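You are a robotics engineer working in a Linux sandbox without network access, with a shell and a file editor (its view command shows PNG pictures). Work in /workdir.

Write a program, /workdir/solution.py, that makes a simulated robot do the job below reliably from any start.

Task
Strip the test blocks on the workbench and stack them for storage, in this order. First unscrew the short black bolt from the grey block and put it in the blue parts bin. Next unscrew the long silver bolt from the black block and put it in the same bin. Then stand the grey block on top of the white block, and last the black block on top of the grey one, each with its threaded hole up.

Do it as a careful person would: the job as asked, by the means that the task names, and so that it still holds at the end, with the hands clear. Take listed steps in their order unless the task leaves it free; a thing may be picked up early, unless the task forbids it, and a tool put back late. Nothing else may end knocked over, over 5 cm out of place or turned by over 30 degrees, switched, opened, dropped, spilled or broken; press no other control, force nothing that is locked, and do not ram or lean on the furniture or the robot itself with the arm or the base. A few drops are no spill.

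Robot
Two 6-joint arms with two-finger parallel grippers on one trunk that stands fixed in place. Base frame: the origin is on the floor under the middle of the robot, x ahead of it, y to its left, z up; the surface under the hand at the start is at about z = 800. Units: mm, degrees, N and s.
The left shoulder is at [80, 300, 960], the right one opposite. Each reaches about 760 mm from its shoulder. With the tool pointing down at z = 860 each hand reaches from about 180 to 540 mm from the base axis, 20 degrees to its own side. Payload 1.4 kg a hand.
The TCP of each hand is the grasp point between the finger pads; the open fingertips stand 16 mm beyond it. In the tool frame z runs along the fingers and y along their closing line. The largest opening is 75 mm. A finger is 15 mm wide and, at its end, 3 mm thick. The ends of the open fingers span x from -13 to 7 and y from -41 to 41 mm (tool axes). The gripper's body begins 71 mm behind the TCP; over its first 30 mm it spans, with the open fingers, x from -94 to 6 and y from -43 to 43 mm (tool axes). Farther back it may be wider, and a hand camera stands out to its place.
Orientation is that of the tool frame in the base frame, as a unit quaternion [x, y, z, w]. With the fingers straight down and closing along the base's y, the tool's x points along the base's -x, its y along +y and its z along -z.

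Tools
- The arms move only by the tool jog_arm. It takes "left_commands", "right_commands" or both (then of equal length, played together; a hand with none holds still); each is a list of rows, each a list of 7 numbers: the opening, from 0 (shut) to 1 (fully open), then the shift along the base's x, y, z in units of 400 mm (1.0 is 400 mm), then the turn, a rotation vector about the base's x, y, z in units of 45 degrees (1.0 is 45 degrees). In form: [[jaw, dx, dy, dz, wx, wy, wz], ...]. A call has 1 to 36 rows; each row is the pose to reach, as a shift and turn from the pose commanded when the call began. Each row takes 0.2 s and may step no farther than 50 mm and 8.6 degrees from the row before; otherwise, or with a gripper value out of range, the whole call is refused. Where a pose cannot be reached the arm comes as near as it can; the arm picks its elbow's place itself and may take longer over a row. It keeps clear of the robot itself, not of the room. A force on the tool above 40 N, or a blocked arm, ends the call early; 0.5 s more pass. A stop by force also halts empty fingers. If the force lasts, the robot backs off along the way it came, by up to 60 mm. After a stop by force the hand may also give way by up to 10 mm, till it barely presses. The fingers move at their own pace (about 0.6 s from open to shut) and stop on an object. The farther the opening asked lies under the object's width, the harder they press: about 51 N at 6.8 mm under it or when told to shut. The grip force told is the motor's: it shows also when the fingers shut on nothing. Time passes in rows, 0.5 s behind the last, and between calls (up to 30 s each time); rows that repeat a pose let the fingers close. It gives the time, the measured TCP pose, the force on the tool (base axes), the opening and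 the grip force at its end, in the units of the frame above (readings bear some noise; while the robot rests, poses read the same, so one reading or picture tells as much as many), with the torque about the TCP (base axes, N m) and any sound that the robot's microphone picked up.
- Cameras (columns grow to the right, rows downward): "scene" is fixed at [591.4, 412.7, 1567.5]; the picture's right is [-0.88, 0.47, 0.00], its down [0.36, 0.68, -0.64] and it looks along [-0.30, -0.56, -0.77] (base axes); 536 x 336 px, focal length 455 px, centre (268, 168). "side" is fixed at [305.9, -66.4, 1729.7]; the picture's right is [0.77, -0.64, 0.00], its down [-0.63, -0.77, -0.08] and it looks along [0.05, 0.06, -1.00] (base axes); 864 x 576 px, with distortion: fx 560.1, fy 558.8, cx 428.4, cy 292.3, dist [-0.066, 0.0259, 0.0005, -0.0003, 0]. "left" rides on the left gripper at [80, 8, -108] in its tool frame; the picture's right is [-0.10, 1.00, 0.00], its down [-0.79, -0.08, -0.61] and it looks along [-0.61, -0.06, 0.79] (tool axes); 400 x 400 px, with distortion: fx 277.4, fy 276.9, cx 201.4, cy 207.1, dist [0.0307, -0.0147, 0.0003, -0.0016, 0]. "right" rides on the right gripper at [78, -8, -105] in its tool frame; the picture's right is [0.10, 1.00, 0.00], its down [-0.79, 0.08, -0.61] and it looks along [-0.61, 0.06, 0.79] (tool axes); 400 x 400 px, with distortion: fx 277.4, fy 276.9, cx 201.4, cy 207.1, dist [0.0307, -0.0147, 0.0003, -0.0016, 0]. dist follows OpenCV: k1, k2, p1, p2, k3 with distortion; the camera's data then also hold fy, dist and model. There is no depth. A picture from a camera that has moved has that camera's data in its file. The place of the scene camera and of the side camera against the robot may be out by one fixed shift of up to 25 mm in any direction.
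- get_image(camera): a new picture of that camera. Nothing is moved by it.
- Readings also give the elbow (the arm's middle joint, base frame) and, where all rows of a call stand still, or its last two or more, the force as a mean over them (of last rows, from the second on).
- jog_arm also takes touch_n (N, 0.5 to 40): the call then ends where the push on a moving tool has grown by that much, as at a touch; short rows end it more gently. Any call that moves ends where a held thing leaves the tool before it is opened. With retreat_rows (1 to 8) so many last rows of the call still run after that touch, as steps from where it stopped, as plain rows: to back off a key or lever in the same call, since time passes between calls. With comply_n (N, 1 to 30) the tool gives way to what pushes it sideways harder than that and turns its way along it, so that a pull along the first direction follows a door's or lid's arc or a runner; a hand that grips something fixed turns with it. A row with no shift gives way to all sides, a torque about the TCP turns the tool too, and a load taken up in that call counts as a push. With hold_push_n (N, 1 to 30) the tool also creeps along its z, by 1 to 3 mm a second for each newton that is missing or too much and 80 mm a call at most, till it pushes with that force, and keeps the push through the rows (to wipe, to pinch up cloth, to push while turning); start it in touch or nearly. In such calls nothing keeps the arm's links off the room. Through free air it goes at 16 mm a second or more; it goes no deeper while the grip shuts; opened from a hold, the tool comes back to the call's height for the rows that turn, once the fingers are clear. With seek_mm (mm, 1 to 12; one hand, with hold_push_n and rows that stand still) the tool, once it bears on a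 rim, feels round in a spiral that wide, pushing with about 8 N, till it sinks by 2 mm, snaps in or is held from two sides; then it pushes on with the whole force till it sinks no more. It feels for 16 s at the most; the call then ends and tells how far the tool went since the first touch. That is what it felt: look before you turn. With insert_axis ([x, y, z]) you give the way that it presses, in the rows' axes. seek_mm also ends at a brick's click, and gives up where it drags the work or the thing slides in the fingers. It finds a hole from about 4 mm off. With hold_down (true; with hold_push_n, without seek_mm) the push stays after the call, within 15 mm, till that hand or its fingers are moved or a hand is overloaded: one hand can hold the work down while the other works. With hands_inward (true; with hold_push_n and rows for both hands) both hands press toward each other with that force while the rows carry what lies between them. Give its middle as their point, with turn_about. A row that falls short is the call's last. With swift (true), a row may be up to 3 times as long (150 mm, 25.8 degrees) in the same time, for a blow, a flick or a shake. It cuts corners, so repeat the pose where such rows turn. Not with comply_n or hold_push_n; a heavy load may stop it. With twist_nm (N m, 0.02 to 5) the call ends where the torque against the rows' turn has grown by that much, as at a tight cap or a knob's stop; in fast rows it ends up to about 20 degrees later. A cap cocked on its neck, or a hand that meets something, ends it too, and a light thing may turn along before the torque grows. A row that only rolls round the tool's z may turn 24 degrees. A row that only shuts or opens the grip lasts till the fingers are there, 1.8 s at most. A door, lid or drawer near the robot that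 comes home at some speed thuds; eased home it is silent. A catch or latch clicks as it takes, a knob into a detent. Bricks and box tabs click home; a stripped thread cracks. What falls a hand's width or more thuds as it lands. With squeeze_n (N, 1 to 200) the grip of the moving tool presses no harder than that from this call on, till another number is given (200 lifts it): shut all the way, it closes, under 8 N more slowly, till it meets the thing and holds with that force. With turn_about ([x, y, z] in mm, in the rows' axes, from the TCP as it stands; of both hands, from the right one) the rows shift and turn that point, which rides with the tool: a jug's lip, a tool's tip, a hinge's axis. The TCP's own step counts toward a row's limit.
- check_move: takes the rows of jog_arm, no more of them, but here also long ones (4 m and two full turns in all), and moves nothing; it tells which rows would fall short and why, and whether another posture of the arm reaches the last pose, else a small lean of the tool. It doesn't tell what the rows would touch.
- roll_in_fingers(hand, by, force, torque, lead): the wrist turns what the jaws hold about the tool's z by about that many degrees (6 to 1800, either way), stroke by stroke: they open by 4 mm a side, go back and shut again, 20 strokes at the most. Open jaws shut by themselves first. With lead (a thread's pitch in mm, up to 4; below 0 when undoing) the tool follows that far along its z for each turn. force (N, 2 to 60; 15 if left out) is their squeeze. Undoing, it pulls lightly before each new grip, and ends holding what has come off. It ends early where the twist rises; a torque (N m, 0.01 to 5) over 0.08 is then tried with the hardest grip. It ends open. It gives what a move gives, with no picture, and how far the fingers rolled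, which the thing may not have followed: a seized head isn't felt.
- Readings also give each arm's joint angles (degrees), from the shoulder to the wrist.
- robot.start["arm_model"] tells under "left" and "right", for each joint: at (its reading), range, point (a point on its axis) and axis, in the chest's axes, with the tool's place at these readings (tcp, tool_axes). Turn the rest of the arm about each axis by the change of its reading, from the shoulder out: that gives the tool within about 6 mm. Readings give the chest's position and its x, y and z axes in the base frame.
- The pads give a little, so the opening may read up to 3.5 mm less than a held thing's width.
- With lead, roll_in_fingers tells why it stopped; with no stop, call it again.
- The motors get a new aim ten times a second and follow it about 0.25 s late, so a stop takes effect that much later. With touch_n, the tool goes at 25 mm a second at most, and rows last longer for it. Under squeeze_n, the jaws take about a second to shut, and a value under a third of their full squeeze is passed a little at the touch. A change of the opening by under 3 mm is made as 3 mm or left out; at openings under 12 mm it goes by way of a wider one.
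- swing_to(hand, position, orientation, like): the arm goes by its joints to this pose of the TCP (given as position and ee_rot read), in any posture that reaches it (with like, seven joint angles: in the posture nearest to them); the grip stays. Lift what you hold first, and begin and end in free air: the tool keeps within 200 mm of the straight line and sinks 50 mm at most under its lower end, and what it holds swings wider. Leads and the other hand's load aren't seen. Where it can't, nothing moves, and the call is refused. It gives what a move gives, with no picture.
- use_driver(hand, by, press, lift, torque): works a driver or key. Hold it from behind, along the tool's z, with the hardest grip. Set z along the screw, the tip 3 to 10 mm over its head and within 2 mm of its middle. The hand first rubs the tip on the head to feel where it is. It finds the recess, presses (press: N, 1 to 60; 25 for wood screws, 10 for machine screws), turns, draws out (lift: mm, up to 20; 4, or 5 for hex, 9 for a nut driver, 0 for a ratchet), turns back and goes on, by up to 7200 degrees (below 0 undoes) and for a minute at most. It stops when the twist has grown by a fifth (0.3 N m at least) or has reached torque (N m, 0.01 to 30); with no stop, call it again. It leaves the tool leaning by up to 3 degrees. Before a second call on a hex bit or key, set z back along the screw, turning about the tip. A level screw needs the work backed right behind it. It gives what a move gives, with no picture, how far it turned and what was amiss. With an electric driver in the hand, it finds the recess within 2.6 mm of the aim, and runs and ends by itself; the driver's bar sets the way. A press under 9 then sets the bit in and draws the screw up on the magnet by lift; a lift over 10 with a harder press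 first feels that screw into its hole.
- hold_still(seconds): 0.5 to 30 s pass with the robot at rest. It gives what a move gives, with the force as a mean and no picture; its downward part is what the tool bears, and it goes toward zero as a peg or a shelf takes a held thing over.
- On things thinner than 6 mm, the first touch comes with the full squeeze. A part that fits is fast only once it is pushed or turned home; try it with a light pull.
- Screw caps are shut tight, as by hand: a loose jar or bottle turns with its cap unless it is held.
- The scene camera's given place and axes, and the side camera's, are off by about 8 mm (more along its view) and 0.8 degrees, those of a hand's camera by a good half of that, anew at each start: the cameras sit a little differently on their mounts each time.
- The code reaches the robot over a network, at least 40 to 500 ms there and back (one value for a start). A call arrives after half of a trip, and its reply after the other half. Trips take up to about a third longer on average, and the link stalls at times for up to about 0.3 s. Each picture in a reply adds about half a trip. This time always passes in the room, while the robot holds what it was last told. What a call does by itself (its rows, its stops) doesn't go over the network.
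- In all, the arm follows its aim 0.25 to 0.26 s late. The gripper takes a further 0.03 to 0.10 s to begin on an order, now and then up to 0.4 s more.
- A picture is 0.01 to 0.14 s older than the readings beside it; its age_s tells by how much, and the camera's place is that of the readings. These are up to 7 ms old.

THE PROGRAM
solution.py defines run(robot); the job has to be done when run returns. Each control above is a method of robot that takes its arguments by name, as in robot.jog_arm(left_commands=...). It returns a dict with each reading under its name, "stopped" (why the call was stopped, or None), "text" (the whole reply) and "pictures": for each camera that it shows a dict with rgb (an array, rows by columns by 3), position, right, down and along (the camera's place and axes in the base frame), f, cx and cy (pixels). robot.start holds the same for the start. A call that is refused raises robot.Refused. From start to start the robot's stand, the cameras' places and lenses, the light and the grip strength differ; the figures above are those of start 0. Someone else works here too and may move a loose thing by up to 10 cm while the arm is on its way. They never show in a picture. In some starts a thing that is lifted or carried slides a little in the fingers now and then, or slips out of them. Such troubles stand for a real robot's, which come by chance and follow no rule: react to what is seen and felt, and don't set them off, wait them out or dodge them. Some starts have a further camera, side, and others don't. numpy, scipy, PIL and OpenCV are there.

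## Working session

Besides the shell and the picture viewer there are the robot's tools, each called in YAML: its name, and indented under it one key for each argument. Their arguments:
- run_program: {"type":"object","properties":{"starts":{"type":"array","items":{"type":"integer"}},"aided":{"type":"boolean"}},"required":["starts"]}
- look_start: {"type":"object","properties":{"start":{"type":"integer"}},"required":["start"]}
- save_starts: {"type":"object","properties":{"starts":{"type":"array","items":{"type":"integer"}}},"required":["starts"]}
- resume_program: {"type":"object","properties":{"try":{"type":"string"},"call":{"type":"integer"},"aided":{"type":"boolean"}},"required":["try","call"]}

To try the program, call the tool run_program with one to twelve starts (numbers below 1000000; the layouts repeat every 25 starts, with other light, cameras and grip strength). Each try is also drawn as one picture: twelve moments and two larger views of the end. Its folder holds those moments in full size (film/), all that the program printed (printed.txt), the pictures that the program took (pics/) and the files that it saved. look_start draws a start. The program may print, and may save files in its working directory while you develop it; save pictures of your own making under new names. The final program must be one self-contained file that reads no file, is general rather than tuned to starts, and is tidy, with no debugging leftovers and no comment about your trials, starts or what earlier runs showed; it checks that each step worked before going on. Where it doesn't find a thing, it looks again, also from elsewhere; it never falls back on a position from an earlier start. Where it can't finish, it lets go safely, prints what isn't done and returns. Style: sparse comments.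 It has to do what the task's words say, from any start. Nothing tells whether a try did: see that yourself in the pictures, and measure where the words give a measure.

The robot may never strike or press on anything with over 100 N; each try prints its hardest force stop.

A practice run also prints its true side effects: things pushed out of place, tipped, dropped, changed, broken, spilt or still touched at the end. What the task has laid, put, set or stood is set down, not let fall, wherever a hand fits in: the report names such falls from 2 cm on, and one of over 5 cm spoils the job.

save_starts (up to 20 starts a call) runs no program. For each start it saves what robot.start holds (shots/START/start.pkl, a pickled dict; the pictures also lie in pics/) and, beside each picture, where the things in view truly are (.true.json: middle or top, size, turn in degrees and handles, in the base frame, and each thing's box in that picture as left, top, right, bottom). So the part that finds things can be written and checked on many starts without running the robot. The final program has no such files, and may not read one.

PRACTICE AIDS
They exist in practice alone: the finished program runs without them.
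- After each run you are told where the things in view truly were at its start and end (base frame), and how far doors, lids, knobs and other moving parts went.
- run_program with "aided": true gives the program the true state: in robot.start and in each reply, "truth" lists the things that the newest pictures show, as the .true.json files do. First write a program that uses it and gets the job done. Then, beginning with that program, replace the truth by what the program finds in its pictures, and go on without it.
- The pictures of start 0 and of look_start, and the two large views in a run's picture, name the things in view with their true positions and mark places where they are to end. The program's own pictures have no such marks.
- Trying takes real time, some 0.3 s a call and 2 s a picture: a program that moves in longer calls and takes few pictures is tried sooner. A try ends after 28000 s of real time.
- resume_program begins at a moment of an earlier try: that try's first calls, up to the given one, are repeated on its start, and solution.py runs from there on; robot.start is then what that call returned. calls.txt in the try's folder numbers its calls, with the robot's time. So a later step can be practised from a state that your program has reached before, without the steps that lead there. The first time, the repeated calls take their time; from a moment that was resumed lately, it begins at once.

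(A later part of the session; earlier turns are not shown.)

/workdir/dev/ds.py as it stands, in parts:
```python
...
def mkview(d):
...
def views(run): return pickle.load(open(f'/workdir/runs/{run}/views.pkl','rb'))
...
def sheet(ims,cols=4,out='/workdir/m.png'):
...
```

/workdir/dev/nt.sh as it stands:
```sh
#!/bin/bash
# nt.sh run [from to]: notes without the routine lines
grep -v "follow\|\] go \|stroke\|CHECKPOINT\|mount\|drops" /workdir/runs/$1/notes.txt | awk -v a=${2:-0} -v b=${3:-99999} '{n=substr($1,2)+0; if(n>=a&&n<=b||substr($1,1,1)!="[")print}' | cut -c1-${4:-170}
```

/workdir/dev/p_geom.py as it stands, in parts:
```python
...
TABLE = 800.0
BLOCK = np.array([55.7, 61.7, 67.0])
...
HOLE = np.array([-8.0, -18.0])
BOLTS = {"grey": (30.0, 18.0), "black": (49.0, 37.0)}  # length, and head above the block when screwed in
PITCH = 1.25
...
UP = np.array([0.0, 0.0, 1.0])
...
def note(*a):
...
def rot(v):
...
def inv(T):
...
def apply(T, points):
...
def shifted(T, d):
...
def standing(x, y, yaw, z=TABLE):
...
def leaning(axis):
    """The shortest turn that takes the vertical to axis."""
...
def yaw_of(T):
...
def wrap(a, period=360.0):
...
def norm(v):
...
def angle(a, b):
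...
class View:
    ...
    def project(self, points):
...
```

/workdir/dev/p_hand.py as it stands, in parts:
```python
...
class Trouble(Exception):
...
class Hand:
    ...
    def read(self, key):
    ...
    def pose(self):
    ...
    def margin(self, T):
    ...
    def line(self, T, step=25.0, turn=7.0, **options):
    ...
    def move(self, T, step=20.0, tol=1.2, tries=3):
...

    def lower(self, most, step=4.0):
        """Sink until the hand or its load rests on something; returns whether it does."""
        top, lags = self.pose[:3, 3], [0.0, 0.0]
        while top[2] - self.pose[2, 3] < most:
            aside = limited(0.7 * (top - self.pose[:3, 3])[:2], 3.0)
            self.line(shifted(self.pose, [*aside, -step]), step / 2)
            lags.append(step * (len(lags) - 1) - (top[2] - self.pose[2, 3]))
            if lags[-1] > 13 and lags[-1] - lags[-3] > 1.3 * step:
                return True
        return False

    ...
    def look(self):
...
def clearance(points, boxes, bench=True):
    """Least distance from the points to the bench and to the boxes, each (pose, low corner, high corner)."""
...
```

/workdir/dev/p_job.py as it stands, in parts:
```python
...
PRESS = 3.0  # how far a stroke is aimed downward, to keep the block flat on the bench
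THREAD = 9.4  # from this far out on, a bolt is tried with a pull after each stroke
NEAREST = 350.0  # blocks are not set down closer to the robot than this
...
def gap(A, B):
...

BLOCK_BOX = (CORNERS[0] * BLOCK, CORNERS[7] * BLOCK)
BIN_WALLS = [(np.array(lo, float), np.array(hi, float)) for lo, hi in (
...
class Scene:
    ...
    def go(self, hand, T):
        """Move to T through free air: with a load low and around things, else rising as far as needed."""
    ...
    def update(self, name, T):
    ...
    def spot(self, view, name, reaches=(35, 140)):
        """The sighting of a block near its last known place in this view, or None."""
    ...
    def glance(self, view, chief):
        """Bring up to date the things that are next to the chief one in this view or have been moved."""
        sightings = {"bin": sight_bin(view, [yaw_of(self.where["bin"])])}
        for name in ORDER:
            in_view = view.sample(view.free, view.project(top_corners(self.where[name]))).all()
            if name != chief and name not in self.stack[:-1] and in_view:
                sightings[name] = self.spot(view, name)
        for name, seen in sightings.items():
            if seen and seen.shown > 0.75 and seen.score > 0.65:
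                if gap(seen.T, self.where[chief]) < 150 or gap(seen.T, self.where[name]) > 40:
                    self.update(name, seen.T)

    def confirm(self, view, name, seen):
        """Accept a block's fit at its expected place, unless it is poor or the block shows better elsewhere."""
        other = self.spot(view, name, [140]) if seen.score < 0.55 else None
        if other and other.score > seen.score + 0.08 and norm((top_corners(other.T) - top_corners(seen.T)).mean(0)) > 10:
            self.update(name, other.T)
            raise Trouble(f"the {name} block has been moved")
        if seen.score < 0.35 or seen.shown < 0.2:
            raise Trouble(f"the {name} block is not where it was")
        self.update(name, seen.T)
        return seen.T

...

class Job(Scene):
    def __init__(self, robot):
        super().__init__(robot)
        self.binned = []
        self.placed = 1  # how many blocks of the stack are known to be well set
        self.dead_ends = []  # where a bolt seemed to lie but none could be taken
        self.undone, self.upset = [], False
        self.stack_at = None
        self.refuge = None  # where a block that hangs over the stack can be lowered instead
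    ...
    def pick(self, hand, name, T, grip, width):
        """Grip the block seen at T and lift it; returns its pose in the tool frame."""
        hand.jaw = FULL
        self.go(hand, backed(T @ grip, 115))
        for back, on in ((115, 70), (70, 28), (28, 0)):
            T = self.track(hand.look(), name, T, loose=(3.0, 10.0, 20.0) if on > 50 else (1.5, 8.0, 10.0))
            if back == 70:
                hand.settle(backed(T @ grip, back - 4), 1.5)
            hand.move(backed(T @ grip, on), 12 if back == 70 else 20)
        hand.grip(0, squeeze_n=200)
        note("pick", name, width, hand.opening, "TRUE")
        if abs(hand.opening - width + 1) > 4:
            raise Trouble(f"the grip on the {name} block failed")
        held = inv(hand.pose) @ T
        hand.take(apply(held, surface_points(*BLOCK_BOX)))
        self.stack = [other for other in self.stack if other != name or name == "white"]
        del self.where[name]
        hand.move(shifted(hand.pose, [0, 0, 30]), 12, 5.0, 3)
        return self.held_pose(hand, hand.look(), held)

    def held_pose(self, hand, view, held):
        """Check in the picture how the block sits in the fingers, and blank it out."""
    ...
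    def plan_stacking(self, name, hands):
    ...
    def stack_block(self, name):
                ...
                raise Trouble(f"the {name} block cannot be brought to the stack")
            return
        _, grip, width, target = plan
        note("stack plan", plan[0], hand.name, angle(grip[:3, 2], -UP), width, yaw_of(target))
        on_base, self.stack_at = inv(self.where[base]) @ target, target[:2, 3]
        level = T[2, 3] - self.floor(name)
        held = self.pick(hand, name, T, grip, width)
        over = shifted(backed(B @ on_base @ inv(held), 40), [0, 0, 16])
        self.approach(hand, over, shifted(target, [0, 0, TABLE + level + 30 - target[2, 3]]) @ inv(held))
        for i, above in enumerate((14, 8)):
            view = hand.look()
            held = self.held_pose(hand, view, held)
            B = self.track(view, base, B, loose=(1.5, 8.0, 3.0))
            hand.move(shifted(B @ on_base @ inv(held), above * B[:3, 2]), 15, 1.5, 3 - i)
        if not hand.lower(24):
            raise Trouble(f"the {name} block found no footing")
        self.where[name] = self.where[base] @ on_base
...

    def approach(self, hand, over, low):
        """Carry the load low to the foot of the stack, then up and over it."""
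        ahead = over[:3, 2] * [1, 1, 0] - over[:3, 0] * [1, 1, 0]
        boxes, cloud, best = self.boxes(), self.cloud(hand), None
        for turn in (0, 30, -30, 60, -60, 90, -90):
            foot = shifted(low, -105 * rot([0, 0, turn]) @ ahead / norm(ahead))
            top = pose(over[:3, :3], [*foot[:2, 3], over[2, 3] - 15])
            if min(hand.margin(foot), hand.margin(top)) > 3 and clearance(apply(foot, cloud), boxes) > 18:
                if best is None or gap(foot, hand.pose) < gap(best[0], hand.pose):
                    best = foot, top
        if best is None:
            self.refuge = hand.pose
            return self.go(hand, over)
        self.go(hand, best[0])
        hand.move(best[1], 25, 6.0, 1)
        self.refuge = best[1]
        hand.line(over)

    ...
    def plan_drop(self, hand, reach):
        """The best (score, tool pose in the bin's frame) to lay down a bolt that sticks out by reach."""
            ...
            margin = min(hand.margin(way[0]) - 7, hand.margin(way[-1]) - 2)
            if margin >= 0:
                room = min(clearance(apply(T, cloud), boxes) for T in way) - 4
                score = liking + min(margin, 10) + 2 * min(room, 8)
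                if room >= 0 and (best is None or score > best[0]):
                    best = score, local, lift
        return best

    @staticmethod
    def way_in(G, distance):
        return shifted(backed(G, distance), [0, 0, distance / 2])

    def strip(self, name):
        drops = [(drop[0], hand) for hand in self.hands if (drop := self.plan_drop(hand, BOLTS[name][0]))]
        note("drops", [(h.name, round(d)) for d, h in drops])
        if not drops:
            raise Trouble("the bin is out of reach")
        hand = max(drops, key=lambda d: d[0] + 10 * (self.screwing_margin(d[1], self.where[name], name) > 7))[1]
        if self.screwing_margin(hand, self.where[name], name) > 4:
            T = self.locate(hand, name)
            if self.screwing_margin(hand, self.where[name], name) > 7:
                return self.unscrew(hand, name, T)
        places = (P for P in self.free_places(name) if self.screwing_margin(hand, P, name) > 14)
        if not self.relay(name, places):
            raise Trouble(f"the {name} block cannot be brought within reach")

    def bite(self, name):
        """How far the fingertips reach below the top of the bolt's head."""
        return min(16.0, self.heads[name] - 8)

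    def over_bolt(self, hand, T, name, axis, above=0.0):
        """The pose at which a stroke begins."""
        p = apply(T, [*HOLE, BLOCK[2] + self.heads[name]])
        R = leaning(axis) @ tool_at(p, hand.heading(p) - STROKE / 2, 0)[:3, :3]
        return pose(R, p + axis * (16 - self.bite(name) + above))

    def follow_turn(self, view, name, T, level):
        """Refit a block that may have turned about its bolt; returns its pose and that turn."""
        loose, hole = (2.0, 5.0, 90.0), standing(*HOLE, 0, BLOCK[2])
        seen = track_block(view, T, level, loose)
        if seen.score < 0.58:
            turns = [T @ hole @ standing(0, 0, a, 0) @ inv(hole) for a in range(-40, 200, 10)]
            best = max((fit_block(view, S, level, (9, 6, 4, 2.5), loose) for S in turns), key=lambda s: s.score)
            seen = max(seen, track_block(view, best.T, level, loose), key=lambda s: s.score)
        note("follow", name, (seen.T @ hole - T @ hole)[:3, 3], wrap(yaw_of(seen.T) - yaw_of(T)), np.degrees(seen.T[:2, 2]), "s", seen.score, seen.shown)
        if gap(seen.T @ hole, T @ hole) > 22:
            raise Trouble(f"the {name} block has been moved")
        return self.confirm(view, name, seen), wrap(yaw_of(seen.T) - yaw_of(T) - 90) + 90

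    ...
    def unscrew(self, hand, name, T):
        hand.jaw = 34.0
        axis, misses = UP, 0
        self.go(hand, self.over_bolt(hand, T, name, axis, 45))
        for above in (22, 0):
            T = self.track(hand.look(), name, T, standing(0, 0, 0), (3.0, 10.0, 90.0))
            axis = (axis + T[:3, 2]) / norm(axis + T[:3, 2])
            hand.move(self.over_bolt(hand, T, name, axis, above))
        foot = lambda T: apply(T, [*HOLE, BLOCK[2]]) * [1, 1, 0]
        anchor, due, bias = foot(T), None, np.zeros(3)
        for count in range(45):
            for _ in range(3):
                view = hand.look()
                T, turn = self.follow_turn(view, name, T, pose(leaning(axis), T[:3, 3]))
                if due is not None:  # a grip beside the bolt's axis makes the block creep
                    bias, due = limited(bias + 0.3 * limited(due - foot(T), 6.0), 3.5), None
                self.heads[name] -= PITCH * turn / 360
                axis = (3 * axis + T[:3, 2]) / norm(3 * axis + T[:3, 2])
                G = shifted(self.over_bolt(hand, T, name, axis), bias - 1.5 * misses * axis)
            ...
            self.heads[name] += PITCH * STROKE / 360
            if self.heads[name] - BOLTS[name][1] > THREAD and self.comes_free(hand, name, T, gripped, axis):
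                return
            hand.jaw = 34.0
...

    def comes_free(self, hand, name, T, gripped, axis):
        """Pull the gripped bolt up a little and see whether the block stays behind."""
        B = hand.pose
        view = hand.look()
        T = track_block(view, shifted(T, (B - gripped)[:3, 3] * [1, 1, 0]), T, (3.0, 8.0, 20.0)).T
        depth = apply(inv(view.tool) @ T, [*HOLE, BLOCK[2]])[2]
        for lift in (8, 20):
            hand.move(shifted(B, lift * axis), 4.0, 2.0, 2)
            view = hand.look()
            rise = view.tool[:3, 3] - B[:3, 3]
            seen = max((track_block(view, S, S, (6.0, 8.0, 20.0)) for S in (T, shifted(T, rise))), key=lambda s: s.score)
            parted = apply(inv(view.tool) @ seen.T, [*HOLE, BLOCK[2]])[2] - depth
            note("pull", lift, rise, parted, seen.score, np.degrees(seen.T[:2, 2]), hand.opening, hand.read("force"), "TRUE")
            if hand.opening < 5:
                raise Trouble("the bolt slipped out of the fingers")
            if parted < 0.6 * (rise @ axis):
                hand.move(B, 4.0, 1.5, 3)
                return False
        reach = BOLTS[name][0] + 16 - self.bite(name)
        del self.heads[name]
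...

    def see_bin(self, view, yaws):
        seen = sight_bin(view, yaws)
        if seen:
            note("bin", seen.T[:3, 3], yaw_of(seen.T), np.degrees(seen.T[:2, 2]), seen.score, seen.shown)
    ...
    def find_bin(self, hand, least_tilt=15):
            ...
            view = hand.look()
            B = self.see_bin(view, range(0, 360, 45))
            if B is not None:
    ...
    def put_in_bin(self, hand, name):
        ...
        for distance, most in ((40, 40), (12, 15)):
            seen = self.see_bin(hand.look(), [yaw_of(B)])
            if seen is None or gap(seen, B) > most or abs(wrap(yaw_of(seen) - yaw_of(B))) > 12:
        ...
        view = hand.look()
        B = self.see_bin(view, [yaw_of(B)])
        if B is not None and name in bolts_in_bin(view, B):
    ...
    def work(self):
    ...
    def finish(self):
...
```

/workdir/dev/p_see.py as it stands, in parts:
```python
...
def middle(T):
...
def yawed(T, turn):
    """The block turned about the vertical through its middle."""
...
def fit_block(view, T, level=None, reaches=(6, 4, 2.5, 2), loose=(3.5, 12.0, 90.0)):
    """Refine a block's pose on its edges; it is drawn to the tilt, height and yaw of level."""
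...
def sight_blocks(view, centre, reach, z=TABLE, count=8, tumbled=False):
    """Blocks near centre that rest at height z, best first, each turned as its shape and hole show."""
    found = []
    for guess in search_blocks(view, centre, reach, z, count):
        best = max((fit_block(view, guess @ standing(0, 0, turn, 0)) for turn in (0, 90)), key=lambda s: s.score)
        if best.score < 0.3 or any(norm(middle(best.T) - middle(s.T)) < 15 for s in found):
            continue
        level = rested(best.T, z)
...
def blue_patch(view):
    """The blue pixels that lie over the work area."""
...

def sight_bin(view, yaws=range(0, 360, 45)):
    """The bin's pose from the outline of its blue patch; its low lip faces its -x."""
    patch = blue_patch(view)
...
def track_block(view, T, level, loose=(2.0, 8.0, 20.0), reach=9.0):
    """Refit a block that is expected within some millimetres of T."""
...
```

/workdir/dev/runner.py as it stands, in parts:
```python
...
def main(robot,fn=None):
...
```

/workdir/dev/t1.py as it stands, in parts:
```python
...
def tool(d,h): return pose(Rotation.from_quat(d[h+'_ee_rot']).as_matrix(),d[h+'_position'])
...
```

View /workdir/m.png

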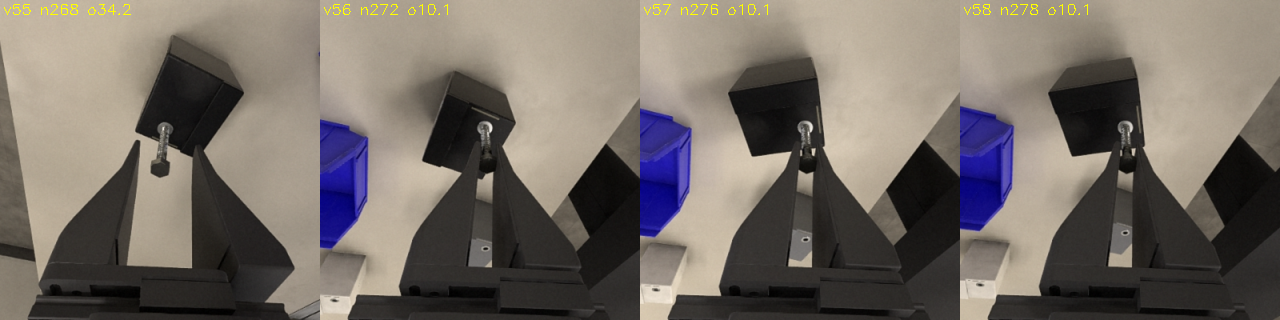

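```bash
cd /workdir && grep "] stroke" runs/022_start28/notes.txt | head -17 | cut -c1-140; grep -h "] bin" runs/02[12]*/notes.txt | awk '{print $(NF-1)}' | sort -n | head -12 | tr '\n' ' '; cd dev; cat > t18.py <<'EOF'
from ds import *
ims=[]
V=views('022_start20')
for i in (35,36,37,38):
    v=mkview(V[i]); im=(V[i]['rgb'][...,::-1]*(0.6+0.4*v.free[...,None])).astype('u1').copy()
    for yaws,c in (([-5],(0,0,255)),([0],(0,255,0))):
        s=sight_bin(v,yaws); print(i,s.T[:3,3].round(),round(yaw_of(s.T)),round(s.score,2))
        cv2.polylines(im,[cv2.convexHull(v.project(apply(s.T,BIN_HULL)).round().astype(np.int32))],True,c,1)
    cs=cv2.findContours(blue_patch(v),cv2.RETR_EXTERNAL,cv2.CHAIN_APPROX_NONE)[0]; cv2.drawContours(im,cs,-1,(0,255,255),1)
    ims.append(im)
sheet(ims,4)
EOF
python t18.py
```

```text
[32 53s v7] stroke 0 [ 3.5 -0.6 -3. ] [0. 0. 0.] 11.00 18.00 -5.47 test[379,-2,834]y-89t1 short[372,-19,871]y-88t1
[40 70s v9] stroke 1 [3.4 1.3 0.4] [-1.2  1.3  0. ] 10.10 18.61 2.22 test[385,-2,834]y-82t0 short[380,-21,871]y104t0
[45 84s v10] stroke 2 [-2.5 -0.7  1.2] [-2.3  2.   0. ] 10.30 19.25 3.36 test[385,-2,834]y-83t0 short[380,-21,872]y-76t0
[51 100s v11] stroke 3 [-0.7  3.1 -0. ] [-3.2  1.5  0. ] 10.10 19.88 3.74 test[387,-1,834]y-82t0 short[382,-20,872]y104t0
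[57 115s v12] stroke 4 [-2.   2.4  1.2] [-3.4  1.   0. ] 10.30 20.52 4.20 test[388,0,834]y-82t0 short[382,-18,873]y-77t0
[63 130s v13] stroke 5 [-3.9  1.7 -0.1] [-3.3  1.2  0. ] 10.10 21.16 5.07 test[389,-1,834]y-80t0 short[385,-20,873]y103t0
[68 145s v14] stroke 6 [-4.2  1.6  1.5] [-3.3  1.   0. ] 10.30 21.80 4.78 test[392,-2,834]y-81t0 short[387,-21,874]y-77t0
[74 160s v15] stroke 7 [-3.9  1.   0.6] [-3.2  1.4  0. ] 10.30 22.43 6.22 test[395,-5,834]y-80t0 short[391,-23,875]y102t0
[79 174s v16] stroke 8 [-1.2  1.   0.1] [-3.2  1.3  0. ] 10.30 23.07 5.79 test[395,-6,834]y-80t0 short[391,-24,875]y-78t0
[85 190s v17] stroke 9 [-0.8  2.7 -0.2] [-3.3  1.2  0. ] 10.30 23.71 5.93 test[398,-5,834]y-80t0 short[394,-24,876]y102t0
[90 204s v18] stroke 10 [-1.4  0.9  0.2] [-3.3  1.2  0. ] 10.30 24.34 7.57 test[399,-6,834]y-78t0 short[395,-25,877]y-78t0
[95 219s v19] stroke 11 [-1.8  2.1  0.8] [-3.3  1.2  0. ] 10.30 24.98 9.30 test[399,-7,834]y-77t0 short[396,-26,877]y101t0
[100 233s v20] stroke 12 [-3.   1.9 -0.4] [-3.2  1.3  0. ] 10.30 25.61 11.81 test[401,-9,834]y-75t0 short[398,-28,878]y-79t0
[105 248s v21] stroke 13 [-3.   2.2  0.2] [-3.2  1.4  0. ] 10.30 26.24 13.73 test[405,-11,834]y-72t0 short[403,-30,878]y100t0
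[110 262s v22] stroke 14 [-2.4  2.8  0.3] [-3.2  1.4  0. ] 10.30 26.87 16.14 test[408,-12,834]y-69t0 short[407,-31,879]y-80t0
[124 284s v25] stroke 15 [ 3.5 -0.3 -1.4] [-3.2  1.5  0. ] 10.30 27.52 14.12 test[413,-15,834]y-71t0 short[411,-34,880]y100t0
[204 402s v41] stroke 0 [ 0.6 -0.6  3.3] [0. 0. 0.] 10.30 28.15 15.63 test[369,-28,834]y-69t0 short[368,-47,880]y-78t0
0.40 0.56 0.73 0.75 0.75 0.76 0.76 0.76 0.76 0.77 0.77 0.78 35 [583. -63. 795.] -5 0.88
35 [583. -63. 795.] -5 0.88
36 [530. -57. 803.] -23 0.13
36 [573. -61. 798.] -6 0.17
37 [575. -63. 794.] -5 0.75
37 [575. -63. 794.] -5 0.75
38 [584. -59. 796.] -5 0.95
38 [584. -59. 796.] -5 0.95
```

View /workdir/m.png

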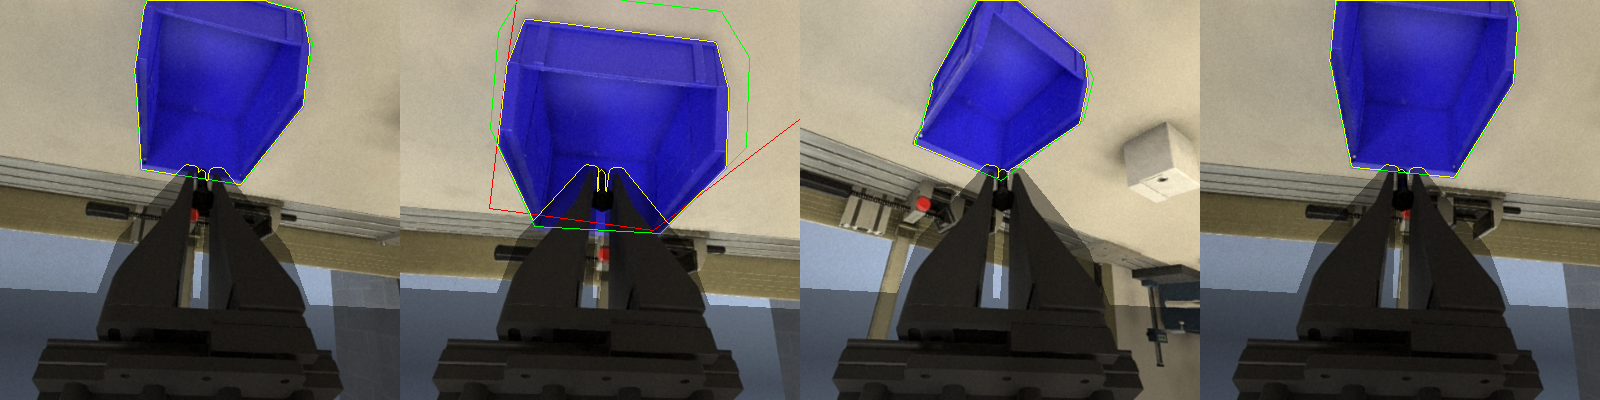

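```bash
cd /workdir/dev && python - <<'EOF'
s=open('p_see.py').read()
s=s.replace('''def sight_bin(view, yaws=range(0, 360, 45)):
    """The bin's pose from the outline of its blue patch; its low lip faces its -x."""''','''def sight_bin(view, known=None):
    """The bin's pose from the outline of its blue patch; its low lip faces its -x."""''')
s=s.replace('''    found = []
    for yaw in yaws:
        p = np.array([x, y, TABLE, yaw, 0, 0])
        for scale in (5.0, 1.2):
''','''    starts = [[x, y, TABLE, yaw, 0, 0] for yaw in range(0, 360, 45)]
    if known is not None:
        starts = [[*known[:3, 3], yaw_of(known), 0, 0], [x, y, TABLE, yaw_of(known), 0, 0], *starts]
    found = []
    for p in starts:
        if len(found) == 2 and known is not None and max(s.score for s in found) > 0.7:
            break
        for scale in (5.0, 1.2):
''')
open('p_see.py','w').write(s)

s=open('p_job.py').read()
s=s.replace('sight_bin(view, [yaw_of(self.where["bin"])])','sight_bin(view, self.where["bin"])')
s=s.replace('''    def see_bin(self, view, yaws):
        seen = sight_bin(view, yaws)
''','''    def see_bin(self, view):
        seen = sight_bin(view, self.where["bin"])
''')
s=s.replace("self.see_bin(view, range(0, 360, 45))","self.see_bin(view)").replace("self.see_bin(hand.look(), [yaw_of(B)])","self.see_bin(hand.look())").replace("self.see_bin(view, [yaw_of(B)])","self.see_bin(view)")

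old=s[s.index("    def confirm(self"):s.index("class Job(Scene)")]
new='''    def confirm(self, view, name, seen, expected):
        """Accept a block's fit at its expected place, unless it is poor or the block shows better elsewhere."""
        other = self.spot(view, name, [140]) if seen.score < 0.55 else None
        if other and other.score > seen.score + 0.08:
            seen = other
            if norm(middle(seen.T) - middle(expected)) > 28 or angle(seen.T[:3, 0], expected[:3, 0]) > 20:
                self.update(name, seen.T)
                raise Trouble(f"the {name} block has been moved")
        if seen.score < 0.35 or seen.shown < 0.2:
            raise Trouble(f"the {name} block is not where it was")
        self.update(name, seen.T)
        return seen.T

    def track(self, view, name, T, level=None, loose=(2.0, 8.0, 20.0)):
        """Follow a block from one picture to the next."""
        seen = track_block(view, T, T if level is None else level, loose)
        note("track", name, seen.T[:3, 3] - T[:3, 3], wrap(yaw_of(seen.T) - yaw_of(T)), np.degrees(seen.T[:2, 2]), "s", seen.score, seen.shown)
        return self.confirm(view, name, seen, T)


'''
s=s.replace(old,new)

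old=s[s.index("    def follow_turn(self"):s.index("    @staticmethod\n    def stroke")]
new='''    @staticmethod
    def fit_turned(view, starts, axis, loose):
        """Refit a block that may have turned about its bolt."""
        fit = lambda T: track_block(view, T, pose(leaning(axis), T[:3, 3]), loose)
        seen = max(map(fit, starts), key=lambda s: s.score)
        if seen.score > 0.6:
            return seen
        turns = [T @ MOUTH @ standing(0, 0, a, 0) @ inv(MOUTH) for T in starts for a in range(0, 360, 10)]
        best = max((fit_block(view, T, T, (9, 6, 4, 2.5), loose) for T in turns), key=lambda s: s.score)
        return max(seen, fit(best.T), key=lambda s: s.score)

    def follow_turn(self, view, name, T, axis):
        """Follow the block between strokes; what it has turned along, its bolt has not come out."""
        seen = self.fit_turned(view, [T], axis, (2.0, 5.0, 90.0))
        note("follow", name, (seen.T @ MOUTH - T @ MOUTH)[:3, 3], wrap(yaw_of(seen.T) - yaw_of(T)), np.degrees(seen.T[:2, 2]), "s", seen.score, seen.shown)
        if gap(seen.T @ MOUTH, T @ MOUTH) > 22:
            raise Trouble(f"the {name} block has been moved")
        now = self.confirm(view, name, seen, seen.T)
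        self.heads[name] -= PITCH * (wrap(yaw_of(now) - yaw_of(T) - 60) + 60) / 360
        return now

'''
s=s.replace(old,new)
s=s.replace('''        foot = lambda T: apply(T, [*HOLE, BLOCK[2]]) * [1, 1, 0]
''','''        foot = lambda T: (T @ MOUTH)[:3, 3] * [1, 1, 0]
''')
s=s.replace("T, turn = self.follow_turn(view, name, T, pose(leaning(axis), T[:3, 3]))","T = self.follow_turn(view, name, T, axis)")
s=s.replace('''                self.heads[name] -= PITCH * turn / 360
''','')
old=s[s.index("    def comes_free(self"):s.index("        reach = BOLTS[name][0] + 16 - self.bite(name)")]
new='''    def comes_free(self, hand, name, T, gripped, axis):
        """Pull the gripped bolt up a little and see whether the block stays behind."""
        B, loose = hand.pose, (4.0, 8.0, 90.0)
        view = hand.look()
        T = self.fit_turned(view, [shifted(T, (B - gripped)[:3, 3] * [1, 1, 0])], axis, loose).T
        depth = (inv(view.tool) @ T @ MOUTH)[2, 3]
        for lift in (8, 20):
            hand.move(shifted(B, lift * axis), 4.0, 2.0, 2)
            view = hand.look()
            rise = view.tool[:3, 3] - B[:3, 3]
            seen = self.fit_turned(view, [T, shifted(T, rise)], T[:3, 2], loose)
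            parted = (inv(view.tool) @ seen.T @ MOUTH)[2, 3] - depth
            note("pull", lift, rise, parted, seen.score, np.degrees(seen.T[:2, 2]), hand.opening, hand.read("force"), "TRUE")
            if hand.opening < 3:
                raise Trouble("the bolt slipped out of the fingers")
            if seen.score < 0.42 or not 0.6 * (rise @ axis) < parted < 1.3 * (rise @ axis) + 2:
                hand.move(B, 4.0, 1.5, 3)
                return False
'''
s=s.replace(old,new)
s=s.replace("THREAD = 9.4 ","THREAD = 9.8 ")
s=s.replace('''BLOCK_BOX = (''','''MOUTH = pose(p=[*HOLE, BLOCK[2]])
BLOCK_BOX = (''')

s=s.replace('''        hand.move(shifted(hand.pose, [0, 0, 30]), 12, 5.0, 3)
''','''        hand.lift(30)
''')
old=s[s.index("    def approach(self"):s.index("    # Bolts")]
new='''    def approach(self, hand, held, over, low):
        """Carry the block low to the foot of the stack, then up and over it, watching that it doesn't slide."""
        ahead = over[:3, 2] * [1, 1, 0] - over[:3, 0] * [1, 1, 0]
        boxes, cloud, ways = self.boxes(), self.cloud(hand), []
        for turn in (0, 30, -30, 60, -60, 90, -90):
            foot = shifted(low, -105 * rot([0, 0, turn]) @ ahead / norm(ahead))
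            top = pose(over[:3, :3], [*foot[:2, 3], over[2, 3] - 15])
            if min(hand.margin(foot), hand.margin(top)) > 3 and clearance(apply(foot, cloud), boxes) > 18:
                ways.append((foot, top))
        if not ways:
            self.refuge = hand.pose
            return self.go(hand, over)
        foot, top = min(ways, key=lambda way: gap(way[0], hand.pose))
        self.go(hand, foot)
        held = self.held_pose(hand, hand.look(), held)
        hand.move(top, 25, 6.0, 1)
        self.held_pose(hand, hand.look(), held)
        self.refuge = top
        hand.line(over)

'''
s=s.replace(old,new)
s=s.replace("self.approach(hand, over, shifted(","self.approach(hand, held, over, shifted(")
open('p_job.py','w').write(s)

s=open('p_hand.py').read()
s=s.replace('''    def lower(self, most''','''    def lift(self, height):
        """Raise a load, under which the soft joints give way at first."""
        goal = shifted(self.pose, height * UP)
        for _ in range(5):
            self.line(goal, 12)
            if goal[2, 3] - self.pose[2, 3] < 6:
                return
        raise Trouble(f"the {self.name} hand cannot lift its load")

    def lower(self, most''')
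open('p_hand.py','w').write(s)
EOF
cat > t21.py <<'EOF'
from ds import *
import p_job,time
np.set_printoptions(suppress=True,precision=1)
V=views('022_start20'); print(sight_bin(mkview(V[36]),standing(583,-63,-5)).score)
V=views('022_start16'); v=mkview(V[56]); T=sight_blocks(v,[428,-203],30)[0].T; d0=(inv(v.tool)@T@p_job.MOUTH)[2,3]
for i in (57,58):
    w=mkview(V[i]); r=(w.tool-v.tool)[:3,3]; t=time.time()
    s=p_job.Job.fit_turned(w,[T,shifted(T,r)],T[:3,2],(4.,8.,90.)); print(r,(inv(w.tool)@s.T@p_job.MOUTH)[2,3]-d0,s.score,yaw_of(s.T)-yaw_of(T),time.time()-t)
EOF
python t21.py
```

```text
0.8206887870615841
[1.5 2.5 8.1] 0.12032387426130242 0.844860481893963 -55.22307604689637 1.357367992401123
[ 0.8  0.6 19.2] 0.012846739981384303 0.8567528051662642 -55.97248575079525 1.3186218738555908
```

```bash
cd /workdir/dev && python - <<'EOF'
s=open('p_job.py').read()
s=s.replace("anchor, due, bias = foot(T), None, np.zeros(3)","anchor, due, bias, nearly_out = foot(T), None, np.zeros(3), False")
s=s.replace('''            if self.heads[name] - BOLTS[name][1] > THREAD and self.comes_free(hand, name, T, gripped, axis):
''','''            nearly_out = nearly_out or self.heads[name] - BOLTS[name][1] > THREAD
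            if nearly_out and self.comes_free(hand, name, T, gripped, axis):
''')
open('p_job.py','w').write(s)
EOF
cat > t22.py <<'EOF'
import pickle,sys,time
from p_job import *
from multiprocessing import Pool
def load():
    job=pickle.load(open('/workdir/runs/022_start22/job_15.pkl','rb'))
    job.where={'white':standing(550,170,0),'grey':standing(370,-30,0),'black':standing(430,-150,0),'bin':standing(589,-50,0)}
    return job
def binrow(x):
    job=load(); out=''
    for y in range(-200,51,50):
        job.where['bin']=standing(x,y,0); job.where['black']=standing(350,-250,0); job.where['grey']=standing(330,150,0); job.where['white']=standing(550,270,0)
        out+=' '.join('%s%s'%(h.name[0],''.join('-' if (d:=job.plan_drop(h,r)) is None else str(d[2]//12) for r in (30,49))) for h in job.hands)+' | '
    return f'bin x{x}: '+out
def stackrow(x):
    job=load(); out=''; job.heads={}
    for y in range(20,271,50):
        job.where.update(white=standing(x,y,0),grey=standing(370,-30,0),black=standing(400,-130,0),bin=standing(589,-150,0)); job.stack=['white']
        p,h=job.plan_stacking('grey',job.hands); out+='--' if p is None else h.name[0]+str(int(angle(p[1][:3,2],-UP)))
        job.where['grey']=standing(x,y,90,867); job.stack=['white','grey']
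        p,h=job.plan_stacking('black',job.hands); out+=' --' if p is None else ' '+h.name[0]+str(int(angle(p[1][:3,2],-UP)))
        out+=' | '
    return f'white x{x}: '+out
if __name__=='__main__':
    with Pool(2) as p:
        for l in p.imap(binrow,[450,490,540,590,630,660,690]): print(l,flush=True)
        for l in p.imap(stackrow,[450,500,550,590,620,650]): print(l,flush=True)
EOF
time OMP_NUM_THREADS=1 python t22.py
```

```text
bin x450: l-- r00 | l01 r00 | l01 r00 | l00 r00 | l00 r00 | l00 r00 | 
bin x490: l-- r00 | l00 r00 | l01 r00 | l01 r00 | l00 r00 | l00 r01 | 
bin x540: l-- r00 | l12 r00 | l01 r00 | l01 r00 | l01 r01 | l00 r01 | 
bin x590: l-- r00 | l22 r00 | l00 r01 | l01 r01 | l01 r01 | l01 r01 | 
bin x630: l-- r01 | l-- r01 | l22 r01 | l00 r01 | l01 r01 | l01 r00 | 
bin x660: l-- r01 | l-- r01 | l-2 r01 | l22 r01 | l00 r00 | l01 r22 | 
bin x690: l-- r01 | l-- r01 | l-- r01 | l22 r00 | l12 r12 | l00 r22 | 
white x450: l50 r39 | l24 r45 | l24 l29 | l24 l24 | l24 l24 | l24 l24 | 
white x500: l29 l34 | l24 l34 | l24 l29 | l24 l29 | l24 l24 | l24 l24 | 
white x550: l34 l45 | l29 l34 | l24 l34 | l24 l29 | l24 l29 | l24 l29 | 
white x590: l45 l50 | l34 l45 | l29 l39 | l29 l34 | l24 l34 | l24 l34 | 
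white x620: l50 l54 | l45 l50 | l39 l45 | l34 l39 | l34 l39 | l29 l39 | 
white x650: l54 -- | l50 l54 | l45 l50 | l39 l50 | l39 l45 | l34 l45 | 
real	1m8.163s
user	2m8.542s
sys	0m0.099s
```

```bash
cd /workdir && ls runs/022_start22 | grep job && grep -n "CHECKPOINT" runs/022_start22/notes.txt | cut -c1-40
```

```text
job_15.pkl
job_155.pkl
job_176.pkl
job_285.pkl
job_309.pkl
job_352.pkl
job_46.pkl
15:[15 19s v3] CHECKPOINT
30:[46 70s v9] CHECKPOINT
78:[155 335s v35] CHECKPOINT
91:[176 364s v38] CHECKPOINT
136:[285 624s v63] CHECKPOINT
150:[309 655s v66] CHECKPOINT
176:[352 710s v75] CHECKPOINT
```

```bash
cd /workdir && echo /workdir/runs/022_start22/job_285.pkl > dev/resume.txt && cat > solution.py <<'EOF'
import sys; sys.path.insert(0,'/workdir/dev'); import runner
from p_job import *
def test(robot,job):
    job.where['bin']=yawed(shifted(job.where['bin'],[40,-85,0]),15)
    old=Job.locate; done=[]
    def locate(self,hand,name):
        T=old(self,hand,name)
        if name=='white' and not done:
            done.append(1); T=shifted(T,[-60,-70,0]); self.update(name,T)
        return T
    Job.locate=locate
    oldg=Job.glance
    Job.glance=lambda s,v,c: oldg(s,v,c) if len(done)!=1 or s.stack_at is not None else None
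    job.work(); job.finish(); print(job.undone)
def run(robot): runner.main(robot,test)
EOF
```

```text
(no output)
```

resume_program:
  try: "022_start22"
  call: 285
  aided: true

```text
start 22: the program ran to its end; ended at 919 s after 216 calls; force stops 0; side effects: none; picture: runs/023_start22/film.png
truly, at the start (base frame, mm): test block middle [430.0, 50.0, 834.0], turned -90.0 degrees; short bolt middle [422.0, 32.0, 870.0], turned -90.0 degrees; parts bin middle [589.0, -50.0, 838.0], turned -90.0 degrees; test block middle [430.0, -150.0, 834.0], turned -90.0 degrees; long bolt middle [422.0, -168.0, 880.0], turned -90.0 degrees; test block middle [550.0, 170.0, 834.0], turned -90.0 degrees; dowel pin middle [572.0, -629.0, 831.0], turned -90.0 degrees; dowel pin middle [572.0, -657.0, 831.0], turned -90.0 degrees; pin rack middle [572.0, -685.0, 811.0], turned -90.0 degrees
truly, at the end (base frame, mm): test block middle [553.0, 170.0, 901.0], turned 90.0 degrees; short bolt middle [577.0, -45.0, 808.0], turned 108.0 degrees; parts bin middle [590.0, -50.0, 838.0], turned -90.0 degrees; test block middle [548.0, 171.0, 967.0], turned -89.0 degrees; long bolt middle [572.0, -67.0, 807.0], turned -173.0 degrees; test block middle [550.0, 170.0, 834.0], turned -90.0 degrees; dowel pin middle [572.0, -629.0, 831.0], turned -90.0 degrees; dowel pin middle [572.0, -657.0, 831.0], turned -90.0 degrees
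truly, parts that move: vise release button slides from 0 (shut) to 6 (open) mm: -0 at the start, -0 to -0 on the way, -0 at the end; vise handle turns from 0 (shut) to 360 (open) degrees: 0 at the start, 0 to 0 on the way, 0 at the end; vise jaw slides from 0 (shut) to 97 (open) mm: 61.6 at the start, 61.6 to 61.6 on the way, 61.6 at the end
Trouble while putting the bolt of the black block in the bin: the bin is not where it was
Trouble while stacking the grey block: the white block has been moved
Trouble while stacking the grey block: the grey block is not where it was
[]
```

```bash
cd /workdir && dev/nt.sh 023_start22 0 999 170 | grep -v "elect\|] spot\|track" | head -70
```

```text
[285 624s v-1] resumed /workdir/runs/022_start22/job_285.pkl 623.60 623.60
[285 624s v-1] drop [-24.5   0.   61.4] 30.00 12
[286 628s v-1] TRUTH test[352,-21,834]y-91t0 short[575,-46,808]y-178t84 parts[590,-50,838]y-90t0 test[434,-154,834]y-98t0 long[579,-138,950]y162t29 test[550,170,834]y-90t
[287 628s v0] bin [593.1 -43.1 816.8] -2.68 [-3.9 -0.6] 0.71 0.87
[287 628s v0] TROUBLE the bin is not where it was long[579,-138,950]y162t29
[290 631s v1] bin [594.9 -44.8 816.8] -3.16 [-3.8  2.1] 0.69 1.00
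[290 631s v1] areas {'grey': 199, 'black': 0}
[290 631s v1] drop [-24.5   0.   61.4] 30.00 12
[291 634s v1] TRUTH long[546,-55,946]y146t30
[292 634s v2] bin [591.6 -33.3 811.2] -1.00 [-2.9 -3.2] 0.85 0.96
[293 636s v2] TRUTH long[555,-44,890]y145t32
[295 636s v3] bin [589.1 -39.4 810.3] -1.22 [-1.5 -2.8] 0.84 0.95
[297 639s v3] TRUTH long[570,-48,860]y146t31
[306 649s v3] TRUTH long[577,-48,831]y146t31
[311 656s v3] release True short[577,-45,807]y108t84 parts[590,-50,838]y-90t0 long[580,-47,825]y145t32
[312 657s v3] TRUTH long[572,-67,807]y-173t87
[314 660s v4] bin [590.  -35.8 811.4] -1.17 [-2.4 -2.5] 0.89 0.97
[314 660s v4] areas {'grey': 156, 'black': 208}
[319 671s v6] stack plan 49.40 left 25.00 55.70 88.41
[338 690s v9] pick grey 55.70 55.90 test[352,-21,834]y-91t0
[340 692s v9] TRUTH test[353,-22,864]y-91t1
[341 692s v10] held [ 0.7 -0.  -0.4] [0.  0.2 0.2] s 0.82 0.66 test[353,-22,864]y-91t1
[342 697s v10] TRUTH test[386,40,864]y-1t3
[343 697s v11] held [ 0.1  0.1 -0.2] [-0.1  0.  -0.2] s 0.78 0.66 test[386,40,864]y-1t3
[344 699s v11] TRUTH test[388,42,931]y0t2
[345 699s v12] held [ 0.  -0.1  0.7] [-0.1  0.7  0.2] s 0.84 0.66 test[388,42,931]y0t2
[346 701s v12] TRUTH test[469,93,959]y1t2
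[347 701s v13] held [ 0.3 -0.  -0.3] [ 0.3  0.2 -0.1] s 0.77 0.66 test[469,93,959]y1t2
[347 701s v13] TROUBLE the white block has been moved test[469,93,959]y1t2
[349 706s v13] TRUTH test[391,43,965]y0t2
[354 712s v13] TRUTH test[391,43,937]y0t2
[359 718s v13] TRUTH test[391,43,907]y0t3
[363 723s v13] TRUTH test[391,43,879]y0t3
[367 728s v13] TRUTH test[392,42,851]y0t3
[386 767s v17] stack plan 50.40 left 25.00 61.70 178.28
[389 773s v18] TRUTH test[350,85,834]y1t0
[390 774s v18] TRUTH test[326,109,834]y1t0
[393 775s v19] TROUBLE the grey block is not where it was 
[408 810s v23] stack plan 50.40 left 25.00 61.70 178.31
[426 829s v26] pick grey 61.70 61.70 test[326,109,834]y1t0
[428 831s v26] TRUTH test[325,109,862]y1t1
[429 831s v27] held [ 0.8  0.6 -0.5] [-0.9  1.  -0.8] s 0.80 0.63 test[325,109,862]y1t1
[430 836s v27] TRUTH test[446,114,858]y88t2
[431 836s v28] held [ 0.4 -0.2 -0.4] [ 0.1 -4.5  0.4] s 0.68 0.66 test[446,114,858]y88t2
[432 838s v28] TRUTH test[448,117,930]y89t1
[433 838s v29] held [-0.4 -0.2  1.9] [0.8 1.3 0.9] s 0.80 0.66 test[448,117,931]y89t1
[434 841s v29] TRUTH test[530,164,958]y90t2
[435 841s v30] held [-0.1 -0.4  0.2] [0.6 0.  1.1] s 0.85 0.63 test[530,164,958]y90t2 test[550,170,834]y-90t0
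[436 843s v30] TRUTH test[545,170,911]y90t0
[438 844s v31] held [ 0.3  0.2 -0.3] [-0.3 -0.1 -0.3] s 0.80 0.62 test[548,169,911]y90t0 test[550,170,834]y-90t0
[450 858s v32] stacked 
[454 863s v34] stack plan 44.20 left 35.00 61.70 -3.18
[474 883s v37] pick black 61.70 61.70 test[433,-153,834]y-98t0
[476 885s v38] held [11.8  0.5 15. ] [ 0.  -0.5  0.3] s 0.87 0.68 test[429,-151,835]y-98t1
[477 890s v38] TRUTH test[434,122,855]y-93t2
[478 890s v39] held [-0.1 -0.1  0.3] [0.  0.2 0.1] s 0.86 0.69 test[434,122,855]y-93t2
[479 893s v39] TRUTH test[444,125,987]y-92t3
[481 894s v40] held [ 0.3 -0.3 -0.5] [1.  0.  0.2] s 0.87 0.69 test[444,122,1003]y-92t4
[482 896s v40] TRUTH test[515,175,1028]y-91t5
[483 896s v41] held [ 0.1 -0.1 -0. ] [0.1 0.1 0.1] s 0.87 0.68 test[552,170,901]y90t4 test[516,174,1027]y-91t5 test[550,170,834]y-90t0
[484 898s v41] TRUTH test[543,171,983]y-92t5
[488 900s v42] held [-0.4 -0.1  0.4] [ 0.5 -0.   0.1] s 0.89 0.69 test[552,170,901]y90t4 test[546,173,976]y-91t4 test[550,170,834]y-90t0
[500 916s v43] stacked 
[501 919s v43] real time 206.76
```

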